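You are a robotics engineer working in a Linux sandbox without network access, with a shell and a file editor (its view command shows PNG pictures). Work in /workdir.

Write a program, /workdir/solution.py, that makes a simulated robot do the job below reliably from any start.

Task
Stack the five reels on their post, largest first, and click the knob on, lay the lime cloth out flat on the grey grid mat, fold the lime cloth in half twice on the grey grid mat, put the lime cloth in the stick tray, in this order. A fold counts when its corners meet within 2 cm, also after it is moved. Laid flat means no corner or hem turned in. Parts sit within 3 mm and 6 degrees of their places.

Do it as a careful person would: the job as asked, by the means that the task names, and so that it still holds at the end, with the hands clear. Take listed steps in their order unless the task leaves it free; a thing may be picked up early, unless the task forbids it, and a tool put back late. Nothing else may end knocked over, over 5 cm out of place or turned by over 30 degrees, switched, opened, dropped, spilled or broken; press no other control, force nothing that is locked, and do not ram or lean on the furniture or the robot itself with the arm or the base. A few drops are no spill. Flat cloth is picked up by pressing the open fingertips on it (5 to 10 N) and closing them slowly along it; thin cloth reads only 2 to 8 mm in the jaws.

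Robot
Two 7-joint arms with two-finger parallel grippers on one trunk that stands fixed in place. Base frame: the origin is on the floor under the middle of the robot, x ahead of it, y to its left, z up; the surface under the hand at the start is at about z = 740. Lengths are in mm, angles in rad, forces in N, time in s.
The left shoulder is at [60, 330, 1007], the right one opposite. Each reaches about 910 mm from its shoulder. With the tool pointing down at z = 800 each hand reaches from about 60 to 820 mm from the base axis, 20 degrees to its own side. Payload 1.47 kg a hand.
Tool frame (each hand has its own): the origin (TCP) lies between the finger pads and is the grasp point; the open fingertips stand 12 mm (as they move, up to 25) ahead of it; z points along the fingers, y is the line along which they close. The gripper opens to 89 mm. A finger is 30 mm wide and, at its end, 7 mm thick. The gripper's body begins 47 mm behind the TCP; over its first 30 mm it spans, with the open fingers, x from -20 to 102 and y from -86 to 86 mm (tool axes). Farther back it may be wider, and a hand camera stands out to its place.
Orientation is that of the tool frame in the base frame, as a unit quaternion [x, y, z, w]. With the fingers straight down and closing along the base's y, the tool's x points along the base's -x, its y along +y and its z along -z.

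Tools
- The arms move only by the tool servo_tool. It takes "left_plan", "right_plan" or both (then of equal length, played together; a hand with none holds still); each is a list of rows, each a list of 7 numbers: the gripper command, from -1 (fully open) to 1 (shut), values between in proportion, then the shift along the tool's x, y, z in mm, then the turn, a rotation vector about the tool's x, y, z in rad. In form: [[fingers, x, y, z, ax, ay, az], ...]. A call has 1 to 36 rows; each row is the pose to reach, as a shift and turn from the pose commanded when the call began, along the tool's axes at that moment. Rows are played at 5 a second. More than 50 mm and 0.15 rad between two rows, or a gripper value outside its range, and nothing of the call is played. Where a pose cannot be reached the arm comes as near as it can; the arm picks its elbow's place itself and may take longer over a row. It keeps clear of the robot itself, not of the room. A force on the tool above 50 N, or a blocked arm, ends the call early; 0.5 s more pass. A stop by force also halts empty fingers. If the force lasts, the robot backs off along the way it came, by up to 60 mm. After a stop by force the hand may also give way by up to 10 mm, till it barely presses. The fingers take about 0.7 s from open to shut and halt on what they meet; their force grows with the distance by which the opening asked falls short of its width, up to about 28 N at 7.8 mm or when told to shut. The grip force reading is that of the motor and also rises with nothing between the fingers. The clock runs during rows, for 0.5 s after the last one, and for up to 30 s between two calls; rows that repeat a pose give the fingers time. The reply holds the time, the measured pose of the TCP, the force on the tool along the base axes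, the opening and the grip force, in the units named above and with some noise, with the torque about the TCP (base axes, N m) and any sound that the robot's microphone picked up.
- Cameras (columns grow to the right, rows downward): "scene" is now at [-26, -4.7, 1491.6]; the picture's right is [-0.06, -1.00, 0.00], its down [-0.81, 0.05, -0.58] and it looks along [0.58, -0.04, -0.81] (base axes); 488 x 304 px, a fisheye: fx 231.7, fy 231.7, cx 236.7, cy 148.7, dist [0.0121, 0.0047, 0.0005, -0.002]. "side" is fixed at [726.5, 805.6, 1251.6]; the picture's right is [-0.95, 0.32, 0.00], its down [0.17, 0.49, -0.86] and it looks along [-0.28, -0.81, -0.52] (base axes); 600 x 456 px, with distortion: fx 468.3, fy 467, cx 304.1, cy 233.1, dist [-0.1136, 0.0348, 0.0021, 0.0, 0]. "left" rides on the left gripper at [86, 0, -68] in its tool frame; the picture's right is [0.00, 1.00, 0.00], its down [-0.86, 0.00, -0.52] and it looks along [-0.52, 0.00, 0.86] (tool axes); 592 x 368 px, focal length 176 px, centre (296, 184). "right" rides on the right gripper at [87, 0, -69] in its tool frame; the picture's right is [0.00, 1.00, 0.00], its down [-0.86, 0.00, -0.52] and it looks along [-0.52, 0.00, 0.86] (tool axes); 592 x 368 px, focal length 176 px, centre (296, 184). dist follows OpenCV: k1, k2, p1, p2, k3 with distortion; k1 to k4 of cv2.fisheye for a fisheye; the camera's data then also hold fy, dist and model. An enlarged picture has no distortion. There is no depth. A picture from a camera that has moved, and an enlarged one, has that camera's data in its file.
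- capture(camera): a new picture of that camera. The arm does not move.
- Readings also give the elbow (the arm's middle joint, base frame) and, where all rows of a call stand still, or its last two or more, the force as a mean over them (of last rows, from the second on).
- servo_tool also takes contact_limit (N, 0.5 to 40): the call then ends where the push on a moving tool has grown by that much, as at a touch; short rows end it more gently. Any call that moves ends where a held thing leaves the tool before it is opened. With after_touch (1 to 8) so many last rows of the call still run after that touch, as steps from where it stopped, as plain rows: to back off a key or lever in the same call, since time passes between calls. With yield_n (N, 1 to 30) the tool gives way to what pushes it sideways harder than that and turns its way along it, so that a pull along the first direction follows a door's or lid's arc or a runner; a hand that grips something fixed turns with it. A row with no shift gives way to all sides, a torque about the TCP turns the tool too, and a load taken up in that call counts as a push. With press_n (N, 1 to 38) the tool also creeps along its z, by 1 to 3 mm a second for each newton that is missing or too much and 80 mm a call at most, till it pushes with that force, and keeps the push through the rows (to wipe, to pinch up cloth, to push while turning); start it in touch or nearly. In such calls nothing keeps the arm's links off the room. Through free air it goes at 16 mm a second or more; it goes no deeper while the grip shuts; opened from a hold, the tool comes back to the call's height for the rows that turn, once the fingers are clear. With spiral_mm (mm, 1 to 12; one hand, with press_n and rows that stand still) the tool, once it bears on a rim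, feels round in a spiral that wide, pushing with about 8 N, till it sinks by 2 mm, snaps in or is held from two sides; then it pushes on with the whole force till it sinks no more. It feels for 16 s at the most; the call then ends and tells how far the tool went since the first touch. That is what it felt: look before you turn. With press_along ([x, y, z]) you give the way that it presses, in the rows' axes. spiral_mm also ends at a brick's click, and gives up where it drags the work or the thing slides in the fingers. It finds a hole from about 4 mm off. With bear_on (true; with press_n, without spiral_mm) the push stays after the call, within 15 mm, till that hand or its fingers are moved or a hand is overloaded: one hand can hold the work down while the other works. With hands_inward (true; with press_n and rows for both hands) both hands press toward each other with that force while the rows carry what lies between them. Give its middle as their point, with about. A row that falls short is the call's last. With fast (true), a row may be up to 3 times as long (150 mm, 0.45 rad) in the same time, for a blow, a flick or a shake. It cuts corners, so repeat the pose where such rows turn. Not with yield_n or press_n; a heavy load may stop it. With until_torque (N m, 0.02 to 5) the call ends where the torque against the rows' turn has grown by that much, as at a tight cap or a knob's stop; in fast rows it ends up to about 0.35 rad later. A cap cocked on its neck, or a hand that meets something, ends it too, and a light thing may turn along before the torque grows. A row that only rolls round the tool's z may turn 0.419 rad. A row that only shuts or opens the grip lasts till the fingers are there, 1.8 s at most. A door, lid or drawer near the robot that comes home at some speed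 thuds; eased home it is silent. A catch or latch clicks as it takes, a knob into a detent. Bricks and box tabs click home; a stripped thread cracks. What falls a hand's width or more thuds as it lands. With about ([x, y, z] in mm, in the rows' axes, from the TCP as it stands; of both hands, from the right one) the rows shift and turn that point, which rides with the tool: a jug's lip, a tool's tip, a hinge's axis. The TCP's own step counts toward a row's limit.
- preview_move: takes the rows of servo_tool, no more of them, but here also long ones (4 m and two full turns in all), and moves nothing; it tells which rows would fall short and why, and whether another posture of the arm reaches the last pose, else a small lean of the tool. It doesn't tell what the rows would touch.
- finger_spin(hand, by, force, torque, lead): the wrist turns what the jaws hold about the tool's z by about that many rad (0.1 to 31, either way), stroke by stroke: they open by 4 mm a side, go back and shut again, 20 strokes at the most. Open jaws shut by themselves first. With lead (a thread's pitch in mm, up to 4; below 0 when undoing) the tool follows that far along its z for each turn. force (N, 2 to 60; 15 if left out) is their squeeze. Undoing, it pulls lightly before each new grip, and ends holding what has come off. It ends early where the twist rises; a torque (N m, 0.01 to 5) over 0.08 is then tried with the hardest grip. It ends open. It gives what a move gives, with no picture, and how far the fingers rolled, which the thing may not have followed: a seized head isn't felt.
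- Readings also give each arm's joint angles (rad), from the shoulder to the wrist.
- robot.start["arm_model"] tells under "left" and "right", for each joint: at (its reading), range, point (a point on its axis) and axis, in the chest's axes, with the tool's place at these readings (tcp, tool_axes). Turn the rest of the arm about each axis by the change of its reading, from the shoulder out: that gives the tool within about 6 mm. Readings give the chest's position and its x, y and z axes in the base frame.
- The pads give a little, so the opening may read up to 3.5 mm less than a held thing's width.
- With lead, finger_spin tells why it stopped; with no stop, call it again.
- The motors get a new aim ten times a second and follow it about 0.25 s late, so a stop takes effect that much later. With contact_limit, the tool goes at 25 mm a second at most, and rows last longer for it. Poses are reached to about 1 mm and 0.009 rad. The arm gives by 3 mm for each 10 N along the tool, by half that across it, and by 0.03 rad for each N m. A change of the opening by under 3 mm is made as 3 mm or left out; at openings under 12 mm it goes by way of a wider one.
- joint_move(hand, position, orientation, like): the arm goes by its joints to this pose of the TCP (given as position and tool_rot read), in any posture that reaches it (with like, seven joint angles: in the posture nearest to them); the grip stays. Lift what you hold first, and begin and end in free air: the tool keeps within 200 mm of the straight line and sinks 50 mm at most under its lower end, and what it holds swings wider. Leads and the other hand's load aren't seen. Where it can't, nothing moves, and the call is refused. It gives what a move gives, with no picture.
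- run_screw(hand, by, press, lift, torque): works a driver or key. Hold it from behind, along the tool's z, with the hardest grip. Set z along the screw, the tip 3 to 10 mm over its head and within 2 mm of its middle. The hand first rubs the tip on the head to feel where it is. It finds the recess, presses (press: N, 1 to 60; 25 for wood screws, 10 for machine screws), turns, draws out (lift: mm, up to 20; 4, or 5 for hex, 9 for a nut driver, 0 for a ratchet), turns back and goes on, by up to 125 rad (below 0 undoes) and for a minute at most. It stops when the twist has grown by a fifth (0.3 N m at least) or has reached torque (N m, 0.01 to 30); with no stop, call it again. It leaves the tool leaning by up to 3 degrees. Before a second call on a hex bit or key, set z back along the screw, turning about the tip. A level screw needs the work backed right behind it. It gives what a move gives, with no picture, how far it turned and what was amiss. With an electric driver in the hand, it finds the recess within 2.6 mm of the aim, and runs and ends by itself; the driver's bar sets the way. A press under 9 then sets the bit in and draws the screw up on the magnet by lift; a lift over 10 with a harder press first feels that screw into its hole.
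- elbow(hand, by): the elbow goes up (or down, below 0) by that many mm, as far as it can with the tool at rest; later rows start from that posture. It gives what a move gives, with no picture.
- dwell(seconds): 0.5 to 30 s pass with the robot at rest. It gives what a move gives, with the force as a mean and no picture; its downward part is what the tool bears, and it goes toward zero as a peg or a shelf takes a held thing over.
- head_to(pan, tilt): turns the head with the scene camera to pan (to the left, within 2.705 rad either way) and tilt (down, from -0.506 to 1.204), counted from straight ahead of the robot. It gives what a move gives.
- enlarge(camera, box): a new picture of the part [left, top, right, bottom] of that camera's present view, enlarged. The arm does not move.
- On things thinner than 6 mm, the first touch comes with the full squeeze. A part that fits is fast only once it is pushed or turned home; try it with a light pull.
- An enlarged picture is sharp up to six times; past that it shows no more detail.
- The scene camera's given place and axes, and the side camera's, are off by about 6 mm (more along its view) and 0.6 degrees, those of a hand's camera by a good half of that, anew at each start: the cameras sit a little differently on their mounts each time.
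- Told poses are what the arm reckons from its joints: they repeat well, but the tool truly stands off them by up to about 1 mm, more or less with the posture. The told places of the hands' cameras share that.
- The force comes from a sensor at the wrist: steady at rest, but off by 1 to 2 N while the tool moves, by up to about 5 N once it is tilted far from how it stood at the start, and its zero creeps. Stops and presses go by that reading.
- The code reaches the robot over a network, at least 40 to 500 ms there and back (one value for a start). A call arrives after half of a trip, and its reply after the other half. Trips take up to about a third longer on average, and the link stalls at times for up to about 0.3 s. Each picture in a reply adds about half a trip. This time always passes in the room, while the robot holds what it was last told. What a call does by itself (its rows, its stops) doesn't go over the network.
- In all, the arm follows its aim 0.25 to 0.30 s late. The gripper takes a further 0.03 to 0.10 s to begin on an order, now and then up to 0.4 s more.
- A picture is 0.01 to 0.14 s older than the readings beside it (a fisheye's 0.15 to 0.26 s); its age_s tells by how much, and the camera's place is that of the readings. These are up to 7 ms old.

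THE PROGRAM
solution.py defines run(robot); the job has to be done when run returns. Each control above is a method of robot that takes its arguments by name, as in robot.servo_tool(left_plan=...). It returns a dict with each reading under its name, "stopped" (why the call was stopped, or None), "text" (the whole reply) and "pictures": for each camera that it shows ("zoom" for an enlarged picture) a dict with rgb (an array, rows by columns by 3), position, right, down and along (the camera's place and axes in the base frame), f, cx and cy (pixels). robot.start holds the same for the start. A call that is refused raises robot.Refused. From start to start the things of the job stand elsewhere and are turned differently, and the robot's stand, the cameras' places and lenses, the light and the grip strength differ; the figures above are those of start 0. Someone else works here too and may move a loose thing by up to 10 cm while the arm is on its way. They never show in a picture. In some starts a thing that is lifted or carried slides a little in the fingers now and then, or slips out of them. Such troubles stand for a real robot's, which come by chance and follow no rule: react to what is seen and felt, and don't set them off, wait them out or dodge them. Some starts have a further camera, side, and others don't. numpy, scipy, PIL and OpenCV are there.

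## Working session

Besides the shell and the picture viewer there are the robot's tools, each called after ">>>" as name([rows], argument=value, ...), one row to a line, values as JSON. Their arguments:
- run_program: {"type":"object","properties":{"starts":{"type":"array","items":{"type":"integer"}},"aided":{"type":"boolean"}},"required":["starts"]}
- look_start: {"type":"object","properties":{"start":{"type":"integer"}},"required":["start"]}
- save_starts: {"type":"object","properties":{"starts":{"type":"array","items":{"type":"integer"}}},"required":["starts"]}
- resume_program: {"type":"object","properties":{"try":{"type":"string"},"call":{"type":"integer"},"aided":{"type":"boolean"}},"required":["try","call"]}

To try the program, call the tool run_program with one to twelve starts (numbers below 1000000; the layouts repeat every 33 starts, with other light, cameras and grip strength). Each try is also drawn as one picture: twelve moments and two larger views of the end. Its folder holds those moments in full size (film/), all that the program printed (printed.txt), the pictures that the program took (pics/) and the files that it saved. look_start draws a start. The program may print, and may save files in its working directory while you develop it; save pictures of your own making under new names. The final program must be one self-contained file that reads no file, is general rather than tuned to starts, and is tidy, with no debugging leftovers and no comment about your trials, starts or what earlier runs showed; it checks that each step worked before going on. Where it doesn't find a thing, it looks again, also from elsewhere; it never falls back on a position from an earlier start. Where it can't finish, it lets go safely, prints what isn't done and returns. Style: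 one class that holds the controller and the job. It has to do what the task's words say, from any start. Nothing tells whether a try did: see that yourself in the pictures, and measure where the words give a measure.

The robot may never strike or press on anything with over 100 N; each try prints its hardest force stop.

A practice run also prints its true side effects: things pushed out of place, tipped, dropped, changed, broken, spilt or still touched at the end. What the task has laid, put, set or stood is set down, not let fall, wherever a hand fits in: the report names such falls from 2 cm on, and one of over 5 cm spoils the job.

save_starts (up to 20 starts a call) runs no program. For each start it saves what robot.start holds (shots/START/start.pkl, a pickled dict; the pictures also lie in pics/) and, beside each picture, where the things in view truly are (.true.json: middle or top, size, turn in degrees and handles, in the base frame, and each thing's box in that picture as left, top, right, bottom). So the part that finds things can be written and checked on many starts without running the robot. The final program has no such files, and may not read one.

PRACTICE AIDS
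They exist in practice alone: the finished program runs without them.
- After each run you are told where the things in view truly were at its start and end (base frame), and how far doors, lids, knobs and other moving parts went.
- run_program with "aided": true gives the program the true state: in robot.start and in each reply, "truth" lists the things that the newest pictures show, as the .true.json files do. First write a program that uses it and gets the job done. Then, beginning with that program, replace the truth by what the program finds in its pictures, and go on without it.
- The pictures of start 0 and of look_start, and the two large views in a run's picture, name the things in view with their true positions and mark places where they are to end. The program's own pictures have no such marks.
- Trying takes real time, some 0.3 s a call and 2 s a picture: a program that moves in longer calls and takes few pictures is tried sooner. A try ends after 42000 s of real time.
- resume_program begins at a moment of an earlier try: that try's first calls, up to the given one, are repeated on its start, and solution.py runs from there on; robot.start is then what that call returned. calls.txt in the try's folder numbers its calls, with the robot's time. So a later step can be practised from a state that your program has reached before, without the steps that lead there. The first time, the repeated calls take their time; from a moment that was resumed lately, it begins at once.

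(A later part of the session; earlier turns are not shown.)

>>> run_program(starts=[20,22,28,31,14], aided=true)

```text
start 20: the program ran to its end; ended at 223 s after 158 calls; force stops 0; side effects: rc reel2 is still touched; picture: runs/060_start20/film.png
truly, at the start (base frame, mm): ribbon post middle [435.0, 60.0, 796.0], turned -76.0 degrees; purple satin reel middle [653.0, -374.0, 748.0], turned -37.0 degrees; orange satin reel middle [523.0, 171.0, 748.0], turned -86.0 degrees; red satin reel middle [356.0, -84.0, 748.0], turned -81.0 degrees; teal satin reel middle [445.0, 289.0, 748.0], turned -83.0 degrees; pink satin reel middle [861.0, -256.0, 748.0], turned -114.0 degrees; post knob middle [352.0, -408.0, 750.0], turned -128.0 degrees; lime cloth middle [658.0, -146.0, 742.0], its own corners [[457.0, -54.0, 743.0], [563.0, -337.0, 741.0], [849.0, -236.0, 741.0], [743.0, 47.0, 745.0]], 100% lying open; grey grid mat top [635.0, -105.0, 742.0], turned 90.0 degrees; stick tray top [701.0, 238.0, 744.0], turned -98.0 degrees
truly, at the end (base frame, mm): ribbon post middle [432.0, 59.0, 795.0], turned -75.0 degrees; purple satin reel middle [433.0, 59.0, 765.0], turned 9.0 degrees; orange satin reel middle [432.0, 59.0, 781.0], turned -109.0 degrees; red satin reel middle [435.0, 47.0, 875.0], turned -80.0 degrees; teal satin reel middle [445.0, 289.0, 748.0], turned -83.0 degrees; pink satin reel middle [861.0, -256.0, 748.0], turned -114.0 degrees; post knob middle [352.0, -408.0, 750.0], turned -128.0 degrees; lime cloth middle [658.0, -146.0, 742.0], its own corners [[457.0, -54.0, 743.0], [563.0, -337.0, 741.0], [849.0, -236.0, 741.0], [743.0, 47.0, 745.0]], 100% lying open; grey grid mat top [635.0, -105.0, 742.0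], turned 90.0 degrees; stick tray top [701.0, 238.0, 744.0], turned -98.0 degrees; stick tray middle [701.0, 238.0, 752.0], turned -98.0 degrees; brown shipping carton right bottom flap middle [412.0, 735.0, 745.0], turned to -0.0 degrees (shut 90.0, open 0.0); brown shipping carton back bottom flap middle [408.0, 770.0, 752.0], turned to 0.0 degrees (shut 90.0, open 0.0); red tape gun middle [466.0, 544.0, 769.0], turned 10.0 degrees
truly, parts that move: brown shipping carton right bottom flap turns from 90 (shut) to 0 (open) degrees: -0 at the start, -0 to -0 on the way, -0 at the end; brown shipping carton back bottom flap turns from 90 (shut) to 0 (open) degrees: 0 at the start, 0 to 0 on the way, 0 at the end; brown shipping carton back wall turns from 90 (shut) to 0 (open) degrees: 178 at the start, 178 to 178 on the way, 178 at the end
tray 0.60 [1. 2.] mat [2. 1.]
pur r 0/38 r184 | 0.82 [ 1.5 -0.8] held 0.85 [ 1.  -0.7  1.2] err [1.8 0.  2. ] rod 0.33 [1.1 0.4] gap 3.6
ora l -15/30 r23 | 0.86 [ 0.5 -0.8] held 0.86 [-0.4  0.3  0. ] err [ 0.4 -0.5 -0.1] rod 0.49 [-1.1 -1.1] gap 2.1
red r 45/30 r100 | 0.87 [1.4 0.2] held 0.87 [ 1.  -0.5  1.1] err [1.8 0.6 1.4] rod 0.56 [ 3.9 -9.4] gap 62.3
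held 0.87 [-0.5  0.   0. ] err [1.7 0.9 1.4] rod 0.55 [ 4.1 -9.4] gap 62.4
held 0.87 [1.3 0.5 0. ] err [2.1 0.9 1.4] rod 0.55 [ 4.1 -9.1] gap 62.5
held 0.87 [-0.2  0.3  1.1] err [1.8 0.4 1.9] rod 0.55 [ 4.1 -9.4] gap 63.4
held 0.87 [0.  0.3 0. ] err [1.9 0.7 2.3] rod 0.55 [ 4.4 -9.3] gap 63.6
held 0.87 [-0.2 -1.  -1.1] err [2.  0.1 0.8] rod 0.56 [ 4.1 -9.4] gap 62.4
held 0.87 [0.  0.5 0. ] err [2.1 1.2 1.8] rod 0.54 [ 4.4 -9.1] gap 62.7
held 0.87 [ 0.  -0.5  0. ] err [1.8 0.  0.6] rod 0.55 [ 4.4 -9.4] gap 62.5
ERR RuntimeError('the red reel does not go on the rod') ['stack', 'thread']

start 22: the program ran to its end; ended at 207 s after 156 calls; force stops 0; side effects: rc reel2 is still touched; picture: runs/060_start22/film.png
truly, at the start (base frame, mm): ribbon post middle [395.0, -245.0, 794.0], turned 93.0 degrees; purple satin reel middle [550.0, -499.0, 748.0], turned -56.0 degrees; orange satin reel middle [385.0, -111.0, 748.0], turned -160.0 degrees; red satin reel middle [405.0, -333.0, 748.0], turned -122.0 degrees; teal satin reel middle [381.0, 47.0, 748.0], turned -11.0 degrees; pink satin reel middle [481.0, -330.0, 748.0], turned -99.0 degrees; post knob middle [720.0, -520.0, 750.0], turned 20.0 degrees; lime cloth middle [691.0, -236.0, 742.0], its own corners [[540.0, -74.0, 743.0], [530.0, -376.0, 743.0], [833.0, -392.0, 743.0], [843.0, -90.0, 745.0]], 100% lying open; grey grid mat top [685.0, -255.0, 742.0], turned 90.0 degrees; stick tray top [773.0, 78.0, 744.0], turned -95.0 degrees; stick tray middle [773.0, 78.0, 752.0], turned -95.0 degrees
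truly, at the end (base frame, mm): ribbon post middle [395.0, -245.0, 794.0], turned 93.0 degrees; purple satin reel middle [395.0, -246.0, 764.0], turned 14.0 degrees; orange satin reel middle [396.0, -245.0, 780.0], turned -135.0 degrees; red satin reel middle [399.0, -259.0, 877.0], turned -101.0 degrees; teal satin reel middle [381.0, 47.0, 748.0], turned -11.0 degrees; pink satin reel middle [481.0, -330.0, 748.0], turned -99.0 degrees; post knob middle [720.0, -520.0, 750.0], turned 20.0 degrees; lime cloth middle [691.0, -236.0, 742.0], its own corners [[540.0, -74.0, 743.0], [530.0, -376.0, 743.0], [833.0, -392.0, 743.0], [843.0, -90.0, 745.0]], 100% lying open; grey grid mat top [685.0, -255.0, 742.0], turned 90.0 degrees; stick tray top [773.0, 78.0, 744.0], turned -95.0 degrees; brown shipping carton back bottom flap middle [458.0, 620.0, 752.0], turned to 0.0 degrees (shut 90.0, open 0.0); brown shipping carton right bottom flap middle [462.0, 585.0, 745.0], turned to -0.0 degrees (shut 90.0, open 0.0); brown shipping carton front bottom flap middle [458.0, 790.0, 742.0], turned to 0.0 degrees (shut 90.0, open 0.0); brown shipping carton left bottom flap middle [462.0, 825.0, 749.0], turned to 0.0 degrees (shut 90.0, open 0.0)
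truly, parts that move: brown shipping carton back bottom flap turns from 90 (shut) to 0 (open) degrees: 0 at the start, 0 to 0 on the way, 0 at the end; brown shipping carton right bottom flap turns from 90 (shut) to 0 (open) degrees: -0 at the start, -0 to -0 on the way, -0 at the end; brown shipping carton front bottom flap turns from 90 (shut) to 0 (open) degrees: 0 at the start, 0 to 0 on the way, 0 at the end; brown shipping carton left bottom flap turns from 90 (shut) to 0 (open) degrees: 0 at the start, 0 to 0 on the way, 0 at the end
tray 0.64 [1. 0.] mat [3. 4.]
pur r -15/38 r91 | 0.84 [1.5 1.7] held 0.85 [0.9 0.9 0. ] err [ 1.7  1.1 -0.1] rod 0.40 [1.6 1.7] gap 0.1
ora r 30/30 r37 | 0.86 [0.7 1.2] held 0.85 [ 0.6 -0.2  0. ] err [ 1.6  1.6 -0.4] rod 0.44 [1.1 1.4] gap 0.1
red r 45/30 r12 | 0.88 [1.2 0.9] held 0.88 [-0.2 -0.2  0. ] err [ 1.   1.3 -0.3] rod 0.50 [ 3.4 -9.8] gap 59.9
held 0.88 [0.4 0.  1.2] err [1.  1.5 0.4] rod 0.51 [ 3.9 -9.8] gap 61.1
held 0.88 [ 0.1  0.2 -1.2] err [ 0.8  1.5 -0.1] rod 0.51 [ 3.9 -9.8] gap 60.0
held 0.88 [0.3 0.  0. ] err [1.3 1.3 0.2] rod 0.50 [ 3.9 -9.8] gap 59.8
held 0.88 [-0.2  0.   0. ] err [ 1.2  0.9 -0.7] rod 0.49 [ 3.9 -9.8] gap 59.5
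held 0.87 [-1.8 -2.9  1.2] err [ 0.4  0.8 -1.3] rod 0.52 [  3.6 -10.3] gap 58.7
held 0.87 [-0.2  0.   0. ] err [ 1.   1.4 -0.3] rod 0.50 [ 3.6 -9.8] gap 58.4
held 0.88 [0.5 0.3 0. ] err [ 0.6  0.9 -0.9] rod 0.51 [ 4.1 -9.8] gap 58.5
ERR RuntimeError('the red reel does not go on the rod') ['stack', 'thread']

start 28: the program ran to its end; ended at 306 s after 192 calls; force stops 0; side effects: rc reel2 is still touched; picture: runs/060_start28/film.png
truly, at the start (base frame, mm): ribbon post middle [381.0, -201.0, 794.0], turned -102.0 degrees; purple satin reel middle [841.0, -571.0, 748.0], turned 166.0 degrees; orange satin reel middle [320.0, -40.0, 748.0], turned -173.0 degrees; red satin reel middle [899.0, -433.0, 748.0], turned -151.0 degrees; teal satin reel middle [495.0, 13.0, 748.0], turned -178.0 degrees; pink satin reel middle [768.0, -547.0, 748.0], turned 93.0 degrees; post knob middle [696.0, -520.0, 750.0], turned 30.0 degrees; lime cloth middle [671.0, -199.0, 742.0], its own corners [[488.0, -74.0, 743.0], [545.0, -371.0, 743.0], [844.0, -319.0, 741.0], [786.0, -23.0, 743.0]], 100% lying open; grey grid mat top [635.0, -255.0, 742.0], turned 90.0 degrees; stick tray top [665.0, 82.0, 744.0], turned -85.0 degrees; stick tray middle [665.0, 82.0, 752.0], turned -85.0 degrees; red tape gun middle [466.0, 394.0, 769.0], turned 10.0 degrees
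truly, at the end (base frame, mm): ribbon post middle [381.0, -200.0, 794.0], turned -102.0 degrees; purple satin reel middle [380.0, -200.0, 764.0], turned -114.0 degrees; orange satin reel middle [381.0, -200.0, 780.0], turned -141.0 degrees; red satin reel middle [386.0, -213.0, 876.0], turned -91.0 degrees; teal satin reel middle [495.0, 13.0, 748.0], turned -178.0 degrees; pink satin reel middle [768.0, -547.0, 748.0], turned 93.0 degrees; post knob middle [696.0, -520.0, 750.0], turned 30.0 degrees; lime cloth middle [671.0, -199.0, 742.0], its own corners [[488.0, -74.0, 743.0], [545.0, -371.0, 743.0], [844.0, -319.0, 741.0], [786.0, -23.0, 743.0]], 100% lying open; grey grid mat top [635.0, -255.0, 742.0], turned 90.0 degrees; stick tray top [665.0, 82.0, 744.0], turned -85.0 degrees; brown shipping carton back bottom flap middle [408.0, 620.0, 752.0], turned to 0.0 degrees (shut 90.0, open 0.0); brown shipping carton right bottom flap middle [412.0, 585.0, 745.0], turned to -0.0 degrees (shut 90.0, open 0.0); brown shipping carton front bottom flap middle [408.0, 790.0, 742.0], turned to 0.0 degrees (shut 90.0, open 0.0); brown shipping carton left bottom flap middle [412.0, 825.0, 749.0], turned to 0.0 degrees (shut 90.0, open 0.0); brown shipping carton back wall middle [502.0, 620.0, 752.0], turned to 178.0 degrees (shut 90.0, open 0.0); stick tray middle [665.0, 82.0, 752.0], turned -85.0 degrees
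truly, parts that move: brown shipping carton back bottom flap turns from 90 (shut) to 0 (open) degrees: 0 at the start, 0 to 0 on the way, 0 at the end; brown shipping carton right bottom flap turns from 90 (shut) to 0 (open) degrees: -0 at the start, -0 to -0 on the way, -0 at the end; brown shipping carton front bottom flap turns from 90 (shut) to 0 (open) degrees: 0 at the start, 0 to 0 on the way, 0 at the end; brown shipping carton left bottom flap turns from 90 (shut) to 0 (open) degrees: 0 at the start, 0 to 0 on the way, 0 at the end; brown shipping carton back wall turns from 90 (shut) to 0 (open) degrees: 178 at the start, 178 to 178 on the way, 178 at the end; brown shipping carton right wall turns from 90 (shut) to 0 (open) degrees: 2 at the start, 2 to 2 on the way, 2 at the end
tray 0.49 [-2.  2.] mat [ 2. -2.]
pur r -15/38 r16 | 0.84 [ 0.2 -1.5] held 0.84 [-0.6 -1.3  0. ] err [ 0.  -1.5  0.4] rod 0.38 [ 0.1 -1.1] gap -0.0
  stop: joint_move stopped (right hand): the held thing left the tool; the commanded pose is now th
ora r 45/30 r70 | 0.85 [-0.3 -0.5] LOST orange reel
ora l -60/30 r26 | 0.86 [-1.6 -0. ] held 0.86 [-0.6 -0.6 -1.2] err [-1.   0.2 -1.2] rod 0.46 [-1.4  0.9] gap -1.1
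red r 0/46 r20 | 0.86 [-0.3 -1.3] held 0.87 [-0.2 -0.7 -1.3] err [-0.1 -0.6 -1. ] rod 0.49 [  5.1 -11.3] gap 58.8
held 0.87 [ 0.3 -0.2  0. ] err [ 0.5 -0.7 -1.1] rod 0.51 [  4.1 -11.3] gap 59.1
held 0.87 [-0.2 -0.7  0. ] err [ 0.7 -0.9 -0.7] rod 0.51 [  4.4 -11.1] gap 59.4
held 0.87 [-0.2  0.   0. ] err [ 0.4 -0.9 -1.2] rod 0.50 [  4.1 -11.3] gap 59.2
held 0.87 [ 0.  -0.2  0. ] err [-0.3 -1.5 -0.4] rod 0.51 [  4.4 -11.1] gap 59.2
held 0.87 [0.3 0.  0. ] err [-0.3 -1.5 -1.2] rod 0.50 [  4.1 -11.3] gap 59.4
held 0.87 [-0.7  0.   0. ] err [ 0.2 -0.6 -0.9] rod 0.50 [  4.1 -11.1] gap 59.3
held 0.87 [0.7 0.  1.3] err [ 0.7 -0.9 -0.3] rod 0.50 [  4.1 -11.3] gap 60.7
ERR RuntimeError('the red reel does not go on the rod') ['stack', 'thread']

start 31: the program ran to its end; ended at 142 s after 83 calls; force stops 0; side effects: rc reel1 is still touched; picture: runs/060_start31/film.png
truly, at the start (base frame, mm): ribbon post middle [545.0, 182.0, 794.0], turned 145.0 degrees; purple satin reel middle [739.0, -493.0, 748.0], turned 63.0 degrees; orange satin reel middle [403.0, 109.0, 748.0], turned -113.0 degrees; red satin reel middle [575.0, -569.0, 748.0], turned -120.0 degrees; teal satin reel middle [537.0, 75.0, 748.0], turned -162.0 degrees; pink satin reel middle [432.0, -204.0, 748.0], turned -16.0 degrees; post knob middle [442.0, -432.0, 750.0], turned 39.0 degrees; lime cloth middle [716.0, -242.0, 742.0], its own corners [[541.0, -105.0, 743.0], [579.0, -405.0, 741.0], [881.0, -373.0, 743.0], [843.0, -73.0, 745.0]], 100% lying open; grey grid mat top [685.0, -205.0, 742.0], turned 90.0 degrees; stick tray top [775.0, 133.0, 744.0], turned -86.0 degrees; red tape gun middle [516.0, 444.0, 769.0], turned 10.0 degrees
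truly, at the end (base frame, mm): ribbon post middle [545.0, 182.0, 794.0], turned 145.0 degrees; purple satin reel middle [545.0, 181.0, 764.0], turned 124.0 degrees; orange satin reel middle [401.0, 110.0, 917.0], turned -113.0 degrees; red satin reel middle [575.0, -569.0, 748.0], turned -120.0 degrees; teal satin reel middle [537.0, 75.0, 748.0], turned -162.0 degrees; pink satin reel middle [432.0, -204.0, 748.0], turned -16.0 degrees; post knob middle [442.0, -432.0, 750.0], turned 39.0 degrees; lime cloth middle [716.0, -242.0, 742.0], its own corners [[541.0, -105.0, 743.0], [579.0, -405.0, 741.0], [881.0, -373.0, 743.0], [843.0, -73.0, 745.0]], 100% lying open; grey grid mat top [685.0, -205.0, 742.0], turned 90.0 degrees; stick tray top [775.0, 133.0, 744.0], turned -86.0 degrees; red tape gun middle [516.0, 444.0, 769.0], turned 10.0 degrees; stick tray middle [775.0, 133.0, 752.0], turned -86.0 degrees
truly, parts that move: brown shipping carton back bottom flap turns from 90 (shut) to 0 (open) degrees: 0 at the start, 0 to 0 on the way, 0 at the end; brown shipping carton right bottom flap turns from 90 (shut) to 0 (open) degrees: -0 at the start, -0 to -0 on the way, -0 at the end
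tray 0.63 [-1.  2.] mat [-3.  2.]
pur r -15/38 r86 | 0.84 [-1.5 -0.3] held 0.85 [0.2 1.4 0. ] err [-0.6  0.  -0. ] rod 0.43 [-0.1 -0.3] gap 0.1
REFUSED left it found no way there; nothing moved [454.6 208.6 918. ] [ 0.3 -0.5  0.   2.8  0.   0.3 -0. ] [-1.  -0.7  1.1  2.4 -2.  -0.9  2.1]
REFUSED left it found no way there; nothing moved [397.2 226.3 933. ] [ 0.3 -0.8  0.   3.   0.   0.5 -0. ] [-1.  -0.7  1.1  2.4 -2.  -0.9  2.1]
REFUSED left it found no way there; nothing moved [330.3 246.8 950.5] [ 0.3 -1.3  0.   3.1  0.   0.9 -0. ] [-1.  -0.7  1.1  2.4 -2.  -0.9  2.1]
REFUSED left it found no way there; nothing moved [263.4 267.4 968. ] [ 0.3 -1.8  0.   3.1  0.   1.3 -0. ] [-1.  -0.7  1.1  2.4 -2.  -0.9  2.1]
ora l -30/30 r86 | 0.86 [-1.1 -0.3] ERR RuntimeError('the left arm finds no way to a pose') ['stack', 'thread', 'fly']

start 14: the program ran to its end; ended at 276 s after 222 calls; force stops 0; side effects: rc reel3 is still touched; picture: runs/060_start14/film.png
truly, at the start (base frame, mm): ribbon post middle [432.0, -61.0, 794.0], turned 46.0 degrees; purple satin reel middle [720.0, -356.0, 748.0], turned 94.0 degrees; orange satin reel middle [491.0, 296.0, 748.0], turned 160.0 degrees; red satin reel middle [445.0, -195.0, 748.0], turned 22.0 degrees; teal satin reel middle [407.0, 168.0, 748.0], turned -23.0 degrees; pink satin reel middle [396.0, -300.0, 748.0], turned -150.0 degrees; post knob middle [638.0, -350.0, 750.0], turned -24.0 degrees; lime cloth middle [672.0, -57.0, 754.0], its own corners [[574.0, 27.0, 743.0], [590.0, -185.0, 743.0], [780.0, -125.0, 743.0], [717.0, 66.0, 743.0]], 45% lying open; grey grid mat top [685.0, -55.0, 742.0], turned 90.0 degrees; stick tray top [715.0, 250.0, 745.0], turned -80.0 degrees; stick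 tray middle [715.0, 250.0, 753.0], turned -80.0 degrees
truly, at the end (base frame, mm): ribbon post middle [432.0, -62.0, 794.0], turned 45.0 degrees; purple satin reel middle [432.0, -63.0, 764.0], turned 149.0 degrees; orange satin reel middle [432.0, -62.0, 780.0], turned 113.0 degrees; red satin reel middle [432.0, -62.0, 796.0], turned 38.0 degrees; teal satin reel middle [425.0, -55.0, 877.0], turned -40.0 degrees; pink satin reel middle [396.0, -300.0, 748.0], turned -150.0 degrees; post knob middle [638.0, -350.0, 750.0], turned -24.0 degrees; lime cloth middle [672.0, -57.0, 754.0], its own corners [[574.0, 27.0, 743.0], [590.0, -185.0, 743.0], [780.0, -125.0, 743.0], [717.0, 66.0, 743.0]], 45% lying open; grey grid mat top [685.0, -55.0, 742.0], turned 90.0 degrees; stick tray top [715.0, 250.0, 745.0], turned -80.0 degrees; stick tray middle [715.0, 250.0, 753.0], turned -80.0 degrees
truly, parts that move: brown shipping carton right bottom flap turns from 90 (shut) to 0 (open) degrees: -0 at the start, -0 to -0 on the way, -0 at the end; brown shipping carton back bottom flap turns from 90 (shut) to 0 (open) degrees: 0 at the start, 0 to 0 on the way, 0 at the end
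tray 0.63 [ 2. -1.] mat [ 0. -1.]
pur r 0/38 r44 | 0.83 [-0.8 -2.1] held 0.86 [-0.1 -0.3  2.3] err [ 0.7 -1.9  2.2] rod 0.45 [ 0.6 -0.8] gap 1.7
ora l 0/30 r69 | 0.85 [-0.6 -0.8] held 0.86 [-0.7 -0.4  0. ] err [-0.8 -0.6 -0.1] rod 0.44 [-1.1 -0.4] gap 0.3
red r 15/30 r51 | 0.87 [-0.6 -1.3] held 0.88 [-0.7 -2.1  1.1] err [-0.1 -1.1  1. ] rod 0.47 [ -1.9 -13.8] gap 61.1
held 0.88 [1.  0.5 1.1] err [-0.2 -1.8  2.2] rod 0.45 [ -1.9 -12.8] gap 62.2
held 0.88 [-0.5 -0.7 -1.1] err [-0.3 -1.8  1.7] rod 0.45 [-12.4  -0.1] gap 61.4
held 0.88 [-0.2  0.3  0. ] err [ 0.3 -1.5  1.3] rod 0.45 [-11.9  -0.1] gap 61.3
held 0.89 [ 0.5 -0.5  0. ] err [ 0.4 -1.4  1. ] rod 0.46 [-11.9  -0.4] gap 61.2
held 0.88 [-0.2  0.   0. ] err [ 0.4 -1.6  1.5] rod 0.45 [ -1.6 -13.3] gap 61.0
held 0.88 [0.  0.3 0. ] err [-0.1 -1.8  1.5] rod 0.45 [ 0.1 -1.1] gap 1.5
tea l -30/30 r139 | 0.84 [-0.3 -1.3] held 0.86 [-0.3 -0.3  0. ] err [-0.8  0.   0.2] rod 0.62 [-9.6  8.1] gap 43.8
held 0.86 [-0.3  0.7 -1.2] err [-1.3 -0.4 -0.5] rod 0.62 [-9.9  8.4] gap 43.0
held 0.85 [ 0.4 -1.1  1.2] err [-0.5 -1.  -0.2] rod 0.60 [-9.6  8.1] gap 44.0
held 0.86 [-0.3  0.7 -1.2] err [-1.1 -0.1 -0.2] rod 0.60 [-10.1   8.2] gap 42.8
held 0.85 [-0.6 -0.8  0. ] err [-1.1 -0.9 -1.2] rod 0.61 [-9.9  8.1] gap 42.7
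held 0.85 [0.7 0.9 0. ] err [-1.5 -0.3 -0.9] rod 0.61 [-9.9  8.1] gap 42.8
held 0.86 [ 0.2 -0.6  1.2] err [-1.1 -0.7 -0.3] rod 0.61 [-9.6  7.9] gap 43.9
held 0.85 [ 0.2 -0.8 -1.2] err [-1.  -0.3 -0.9] rod 0.61 [-9.4  8.2] gap 42.6
ERR RuntimeError('the teal reel does not go on the rod') ['stack', 'thread']
```

```bash
cd /workdir && wc -l dev/*.py && cat dev/core.py dev/vis.py
```

```text
    48 dev/aid.py
   196 dev/base.py
   155 dev/cloth.py
   163 dev/cloth_v1.py
   194 dev/cloth_v2.py
   185 dev/cloth_v3.py
   154 dev/cloth_v4.py
   188 dev/cloth_v5.py
   128 dev/core.py
   217 dev/ctl.py
    37 dev/e1.py
    25 dev/e10.py
     9 dev/e11.py
    30 dev/e12.py
    20 dev/e13.py
    41 dev/e14.py
    18 dev/e15.py
    34 dev/e16.py
    24 dev/e17.py
    16 dev/e18.py
    36 dev/e19.py
    26 dev/e2.py
    25 dev/e20.py
    85 dev/e21.py
    55 dev/e22.py
    46 dev/e23.py
    41 dev/e24.py
    38 dev/e25.py
    38 dev/e26.py
    77 dev/e27.py
   102 dev/e28.py
    92 dev/e29.py
    25 dev/e3.py
    97 dev/e30.py
    92 dev/e31.py
   115 dev/e32.py
    42 dev/e33.py
    29 dev/e34.py
    26 dev/e35.py
    33 dev/e36.py
    31 dev/e37.py
    32 dev/e38.py
    32 dev/e39.py
     9 dev/e4.py
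    30 dev/e40.py
    34 dev/e41.py
    27 dev/e42.py
    24 dev/e5.py
    32 dev/e6.py
    18 dev/e7.py
    27 dev/e8.py
    20 dev/e9.py
    33 dev/find.py
     9 dev/flat.py
    16 dev/lib.py
    15 dev/offline.py
    29 dev/rect.py
   123 dev/see.py
   147 dev/stack.py
    18 dev/t.py
   187 dev/vis.py
    77 dev/vis_v1.py
  3972 total
"""Stack the reels, click the knob on, fold the lime cloth twice and put it in the tray."""
from itertools import combinations, product
from types import SimpleNamespace

import cv2
import numpy as np
from scipy import ndimage
from scipy.optimize import least_squares
from scipy.spatial.transform import Rotation

HANDS = ('left', 'right')
SHOULDER = {'left': np.array([60., 330., 1007.]), 'right': np.array([60., -330., 1007.])}
X, Y, Z = np.eye(3)
TABLE = 740.
MAT = TABLE + 2
MAT_SIDE, TRAY_SIDE, CLOTH_SIDE = 372., 230., 302.
REEL_HEIGHT, KNOB_HEIGHT, KNOB_RADIUS = 16., 20., 12.
BASE_RADIUS, BASE_TOP, ROD_TOP = 40., TABLE + 16, TABLE + 108
TRAY_RIM, TRAVEL = TABLE + 24, ROD_TOP + 70
WORKPLACE = np.array([620., -110., TABLE]), (420, 620)
OPEN, DRAG_WIDTH, SPARE = 89., 20., 16.
WRIST, ARM_REACH = 247., 638.
rad = np.radians

WHITE, DARK, GREY, WOOD = (232, 228, 220), (35, 33, 30), (150, 150, 150), (196, 145, 92)
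REELS = (('purple reel', 29, (140, 45, 150)), ('orange reel', 25.5, (235, 120, 40)), ('red reel', 22, (225, 52, 66)),
         ('teal reel', 18.5, (70, 175, 165)), ('pink reel', 15, (235, 120, 175)))


def vec(*values):
    return np.array(values, float)


def at(point, z):
    return vec(point[0], point[1], z)


def norm(v):
    return float(np.linalg.norm(v))


def unit(v):
    return v / np.linalg.norm(v)


def heading(v):
    return float(np.arctan2(v[1], v[0]))


def along(angle):
    return vec(np.cos(angle), np.sin(angle), 0)


def wrap(angle):
    return (angle + np.pi) % (2 * np.pi) - np.pi


def turn(axis, angle):
    return cv2.Rodrigues(np.asarray(axis, float) * float(angle))[0]


def frame(azimuth, tilt=0.):
    """Tool axes with the camera toward the azimuth and the fingers tilted that way from straight down."""
    c, s, ct, st = np.cos(azimuth), np.sin(azimuth), np.cos(tilt), np.sin(tilt)
    return np.array([[ct * c, s, st * c], [ct * s, -c, st * s], [st, 0, -ct]])


def finger_length(width):
    """How far the fingertips stand ahead of the TCP at this opening."""
    return float(np.sqrt(55 ** 2 - (width / 2 - 9.035) ** 2) - 30.04)


def stretch(hand, tcp, axes):
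    """Distance that the arm has to span for this pose."""
    wrist = tcp - WRIST * axes[:, 2] - SHOULDER[hand]
    ahead = wrist @ axes[:, 2]
    return float(np.hypot(ahead, norm(wrist - ahead * axes[:, 2]) - 76))


def hand_spheres(width):
    """The gripper, its camera and the wrist as spheres (x, y, z, radius) in the tool frame."""
    tip, half = finger_length(width), width / 2
    spheres = [(86, 0, -68, 20), (65, 0, -100, 10), (-35, 0, -100, 22)]
    spheres += [(0, 0, z, 50) for z in (-125, -165, -205, -245)]
    for side in (-1, 1):
        spheres += [(x, side * (half + 4), tip - 4, 5) for x in (-11, 0, 11)]
        spheres += [(x, side * (half + 7), tip - back, 8) for x in (-8, 8) for back in (16, 30, 44)]
        spheres += [(0, side * (half + 24), -45, 18), (0, side * 12, -70, 22), (0, side * 32, -85, 26)]
    return np.array(spheres, float)


def forward_kinematics(model, joints):
    """Tool pose, joint axes and points on them, in the chest's frame."""
    rotation, shift, axes, points = np.eye(3), np.zeros(3), [], []
    for axis, point, change in zip(np.array(model['axis']), np.array(model['point']), joints - model['at']):
        axes.append(rotation @ axis)
        points.append(rotation @ point + shift)
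        step = turn(unit(axis), change)
        shift = rotation @ (point - step @ point) + shift
        rotation = rotation @ step
    return rotation @ model['tcp'] + shift, rotation @ np.array(model['tool_axes']).T, np.array(axes), np.array(points)


def project(picture, points):
    """Pixel columns and rows of base-frame points."""
    local = (np.asarray(points, float) - picture['position']) @ picture['axes']
    x, y, z = local[..., 0], local[..., 1], local[..., 2]
    if picture.get('model') == 'fisheye':
        radius = np.hypot(x, y) + 1e-9
        angle = np.arctan2(radius, z)
        scale = angle * np.polyval([*picture['dist'][::-1], 1], angle ** 2) / radius
    else:
        scale = 1 / np.maximum(z, 1e-3)
    return picture['cx'] + picture['f'] * x * scale, picture['cy'] + picture['f'] * y * scale


def onto_plane(origin, points, z):
    """Where the rays from the origin through the points meet the height z."""
    rays = np.asarray(points, float) - origin
    return origin + rays * ((z - origin[2]) / rays[..., 2])[..., None]


def sample(picture, points):
    """Colours at a two-dimensional array of base-frame points; NaN outside the picture."""
    u, v = project(picture, points)
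    return cv2.remap(picture['rgb'].astype(np.float32), u.astype(np.float32), v.astype(np.float32),
                     cv2.INTER_LINEAR, borderValue=(np.nan,) * 3)



def top_view(pictures, centre, half, scale=1.):
    """The pictures redrawn on the level of the centre, and the place of each pixel; rows go along x."""
    x, y = np.meshgrid(*(np.arange(-reach, reach, 1 / scale) for reach in np.broadcast_to(half, 2)), indexing='ij')
    places = centre + np.stack([x, y, 0 * x], -1)
    colours, nearest = np.full(places.shape, np.nan, np.float32), np.full(x.shape, np.inf)
    for picture in pictures:
        seen, (u, v) = sample(picture, places), project(picture, places)
        gains = (colours / (seen + 1))[::3, ::3, 1]
        if np.isfinite(gains).any():
            seen *= np.nanmedian(gains)
        distance = np.hypot(u - picture['rgb'].shape[1] / 2, v - picture['rgb'].shape[0] / 2)
        better = (distance < nearest) & np.isfinite(seen[..., 0])
        colours[better], nearest[better] = seen[better], distance[better]
    return colours, places


def shades(colours):
    """Redness, blueness and brightness as logarithms, to which light and colour cast only add constants."""
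    red, green, blue = np.moveaxis(np.log(np.asarray(colours, np.float32) + 8), -1, 0)
    return np.stack([red - green, blue - green, (red + green + blue) / 6], -1)


def likeness(colours, rings):
    """How well a top view matches, round each pixel, concentric rings of (inner radius, outer radius, colour)."""
    reach = int(rings[-1][1]) + 1
    distance = np.hypot(*np.mgrid[-reach:reach + 1, -reach:reach + 1])
    pattern, mask = np.zeros((*distance.shape, 3), np.float32), np.zeros(distance.shape, np.float32)
    for inner, outer, colour in rings:
        ring = (distance >= inner) & (distance < outer)
        pattern[ring], mask[ring] = shades(colour), 1
    mask /= mask.sum()
    pattern -= np.tensordot(mask, pattern, 2)
    seen = np.nan_to_num(shades(colours) - shades(GREY))
    spread = cv2.filter2D((seen ** 2).sum(2), -1, mask) - (cv2.filter2D(seen, -1, mask) ** 2).sum(2)
    shared = sum(cv2.filter2D(seen[..., k], -1, mask * pattern[..., k]) for k in range(3))
    own = (mask * (pattern ** 2).sum(2)).sum()
    shown = cv2.filter2D(np.float32(np.isfinite(colours[..., 0])), -1, mask, borderType=cv2.BORDER_CONSTANT)
    return shared / np.sqrt(own * np.maximum(spread, own / 6)) * (shown > .9)


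def prominence(colours, inner, outer):
    """How much whiter a disc round each pixel is than anything on a wider circle."""
    white = ndimage.gaussian_filter(np.log(np.nan_to_num(colours).min(2) + 8), 1.5)
    around = [np.roll(white, np.round(outer * way[:2]).astype(int), (0, 1)) for way in circle(1, 12)[1]]
    return cv2.erode(white, cv2.getStructuringElement(cv2.MORPH_ELLIPSE, (2 * inner + 1,) * 2)) - np.max(around, 0)


def circle(radius, count=48):
    """Points on a circle and their outward normals."""
    normals = np.array([along(angle) for angle in np.arange(count) * 2 * np.pi / count])
    return radius * normals, normals


def square(side, yaw):
    """Points on a square and their outward normals."""
    normals = np.repeat([along(yaw + quarter * np.pi / 2) for quarter in range(4)], 12, 0)
    return side * (normals / 2 + np.tile(np.linspace(-.47, .47, 12), 4)[:, None] * np.cross(Z, normals)), normals


def edge_scores(signal, shapes, pixel, blur, floor):
    """For each shape, laid round each pixel: how surely the signal rises across it (or, with several channels, changes)."""
    signal = np.atleast_3d(signal)
    slopes = np.nan_to_num([ndimage.gaussian_filter(signal, (blur, blur, 0), order=order) for order in ((1, 0, 0), (0, 1, 0))])
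    slopes /= np.sqrt((slopes ** 2).sum((0, 3), keepdims=True)) + floor
    scores = np.zeros((len(shapes), *signal.shape[:2]), np.float32)
    for score, (points, normals) in zip(scores, shapes):
        for point, normal in zip(points, np.float32(normals)):
            slope = normal[0] * slopes[0] + normal[1] * slopes[1]
            slope = slope[..., 0] if signal.shape[2] == 1 else np.linalg.norm(slope, axis=2)
            score += np.roll(slope, -np.round(point[:2] / pixel).astype(int), (0, 1)) / len(points)
    return scores


def find_shape(signal, places, shapes, floor, step=1):
    """The best edge score of any of the shapes, with its place and the shape's number."""
    signal = ndimage.convolve(np.atleast_3d(signal), np.ones((step, step, 1)) / step ** 2)[::step, ::step]
    scores = edge_scores(signal, shapes, places[step, 0, 0] - places[0, 0, 0], 1.5, floor)
    number, row, column = np.unravel_index(scores.argmax(), scores.shape)
    return scores.max(), places[row * step, column * step], number


def wooden_rim(colours):
    """How surely the rim of the post's base runs round each pixel."""
    hues = shades(colours)[..., :2]
    hues = hues - np.median(hues[np.abs(hues).max(2) < .25], 0) - shades(WOOD)[:2]
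    return edge_scores(np.minimum(np.linalg.norm(hues, axis=2), .35), [circle(BASE_RADIUS, 32)], 1, 2.5, .02)[0]


def find_circle(picture, centre, radius, reach, weights=None, sizes=(1,)):
    """The score and centre of the level circle within reach of the centre at which the weighted colours rise outward.

    Without weights any change of colour counts. A circle that looks larger or smaller is nearer or farther."""
    colours, places = top_view([picture], centre, radius * max(sizes) + reach, 4)
    signal = np.log(colours + 8) if weights is None else np.log(colours + 8) @ unit(weights)
    shapes = [circle(radius * size) for size in sizes]
    score, place, number = find_shape(signal, places, shapes, .06)
    return score, picture['position'] + (place - picture['position']) / sizes[number]


def coolness(colours):
    return np.log(colours[..., 2] + 8) - np.log(colours[..., 0] + 8)


def find_mat(colours, places):
    """The score and centre of the bluish square, going by grey pixels alone."""
    grey = np.abs(shades(colours)[..., :2]).max(2) < .3
    shapes = [square(MAT_SIDE, yaw) for yaw in rad(np.arange(-45, 45, 3))]
    return find_shape(np.where(grey, -coolness(colours), np.nan), places, shapes, .02, 3)[:2]


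def find_tray(colours, places):
    """The score, centre and yaw of the wooden square."""
    signal = np.where(lime(colours) > 0, np.nan, np.maximum(coolness(colours), -.45))
    yaws = rad(np.arange(-45, 45, 2))
    score, place, number = find_shape(signal, places, [square(TRAY_SIDE, yaw) for yaw in yaws], .04, 3)
    return score, place, yaws[number]


def relief(colours):
    """Fine detail of a picture as bytes, whatever the light."""
    grey = np.log(np.nan_to_num(colours.mean(2)) + 8)
    return np.clip(128 + 500 * (ndimage.gaussian_filter(grey, 1) - ndimage.gaussian_filter(grey, 5)), 0, 255).astype(np.uint8)


def lime(colours):
    """Above zero where the colour is that of the cloth."""
    red, green, blue = np.moveaxis(ndimage.gaussian_filter(np.nan_to_num(colours), (.7, .7, 0)), -1, 0)
    return np.minimum(.62 * green - blue, 1.04 * green - red) / (green + 20) - .02


def meet(first, second):
    """Where the straight lines through two sets of points cross."""
    ways = [np.linalg.svd(points - points.mean(0), full_matrices=False)[2][0] for points in (first, second)]
    shares = np.linalg.lstsq(np.array([ways[0], -ways[1]]).T, second.mean(0) - first.mean(0), rcond=None)[0]
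    return first.mean(0) + shares[0] * ways[0]


class Outline:
    """The cloth's outline as seen from above, anticlockwise, with its tips."""

    def __init__(self, colours, places):
        labels, count = ndimage.label(ndimage.binary_opening(lime(colours) > 0, iterations=2) , np.ones((3, 3)))
        if not count:
            raise RuntimeError('the cloth is not in view')
        body = labels == 1 + np.argmax(np.bincount(labels.ravel())[1:])
        body = ndimage.binary_fill_holes(ndimage.binary_dilation(body, iterations=4) & (lime(colours) > 0))
        self.whole = not np.isnan(colours[ndimage.binary_dilation(body, iterations=3)]).any() and body[1:-1, 1:-1].sum() == body.sum()
        self.area, self.centre = float(body.sum()), places[body].mean(0)
        contour = max(cv2.findContours(body.astype(np.uint8), cv2.RETR_EXTERNAL, cv2.CHAIN_APPROX_NONE)[0], key=len)[:, 0]
        edge = ndimage.gaussian_filter1d(places[contour[:, 1], contour[:, 0]], 1.5, axis=0, mode='wrap')
        if np.cross(edge, np.roll(edge, -1, 0))[:, 2].sum() < 0:
            edge = edge[::-1]
        run = np.r_[0, np.cumsum(np.linalg.norm(np.roll(edge, -1, 0) - edge, axis=1))]
        self.edge = np.array([np.interp(np.arange(run[-1]), run[:-1], axis, period=run[-1]) for axis in edge.T]).T
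        before, after = self.edge - np.roll(self.edge, 22, 0), np.roll(self.edge, -22, 0) - self.edge
        bend = np.arctan2(np.cross(before, after)[:, 2], (before * after).sum(1))
        self.tips = []
        for index in np.flatnonzero((bend == ndimage.maximum_filter1d(bend, 45, mode='wrap')) & (bend > rad(38))):
            sides = [self.edge.take(index + way * np.arange(6, 30), 0, mode='wrap') for way in (-1, 1)]
            place, nearest = meet(*sides), self.edge[index]
            sharp = norm(place - nearest) < 5
            self.tips.append(dict(index=index, place=place if sharp else nearest, sharp=sharp, bend=bend[index],
                                  outward=unit(unit(before[index]) - unit(after[index]))))

    def between(self, first, second):
        """How far the outline stands out from the straight line between two tips."""
        count = (second['index'] - first['index']) % len(self.edge)
        points = self.edge.take(first['index'] + np.arange(count + 1), 0, mode='wrap')
        return (points - first['place']) @ np.cross(unit(second['place'] - first['place']), Z)

    def corners(self, ahead):
        """Near left, near right, far right and far left corner for someone who looks that way."""
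        left, corners = np.cross(Z, ahead), []
        for outward in (left - ahead, -left - ahead, ahead - left, ahead + left):
            index = np.argmax(self.edge @ outward)
            place = meet(*(self.edge.take(index + way * np.arange(8, 34), 0, mode='wrap') for way in (-1, 1)))
            corners.append(at(place if norm(place - self.edge[index]) < 9 else self.edge[index], MAT))
        return np.array(corners)

    def rim(self, point, outward):
        """Where the outline crosses the line that runs outward through the point."""
        offsets = self.edge - point
        crossing = (np.abs(offsets @ np.cross(Z, outward)) < 10) & ((self.edge - self.centre) @ outward > 0)
        return point + outward * np.median(offsets[crossing] @ outward)
```

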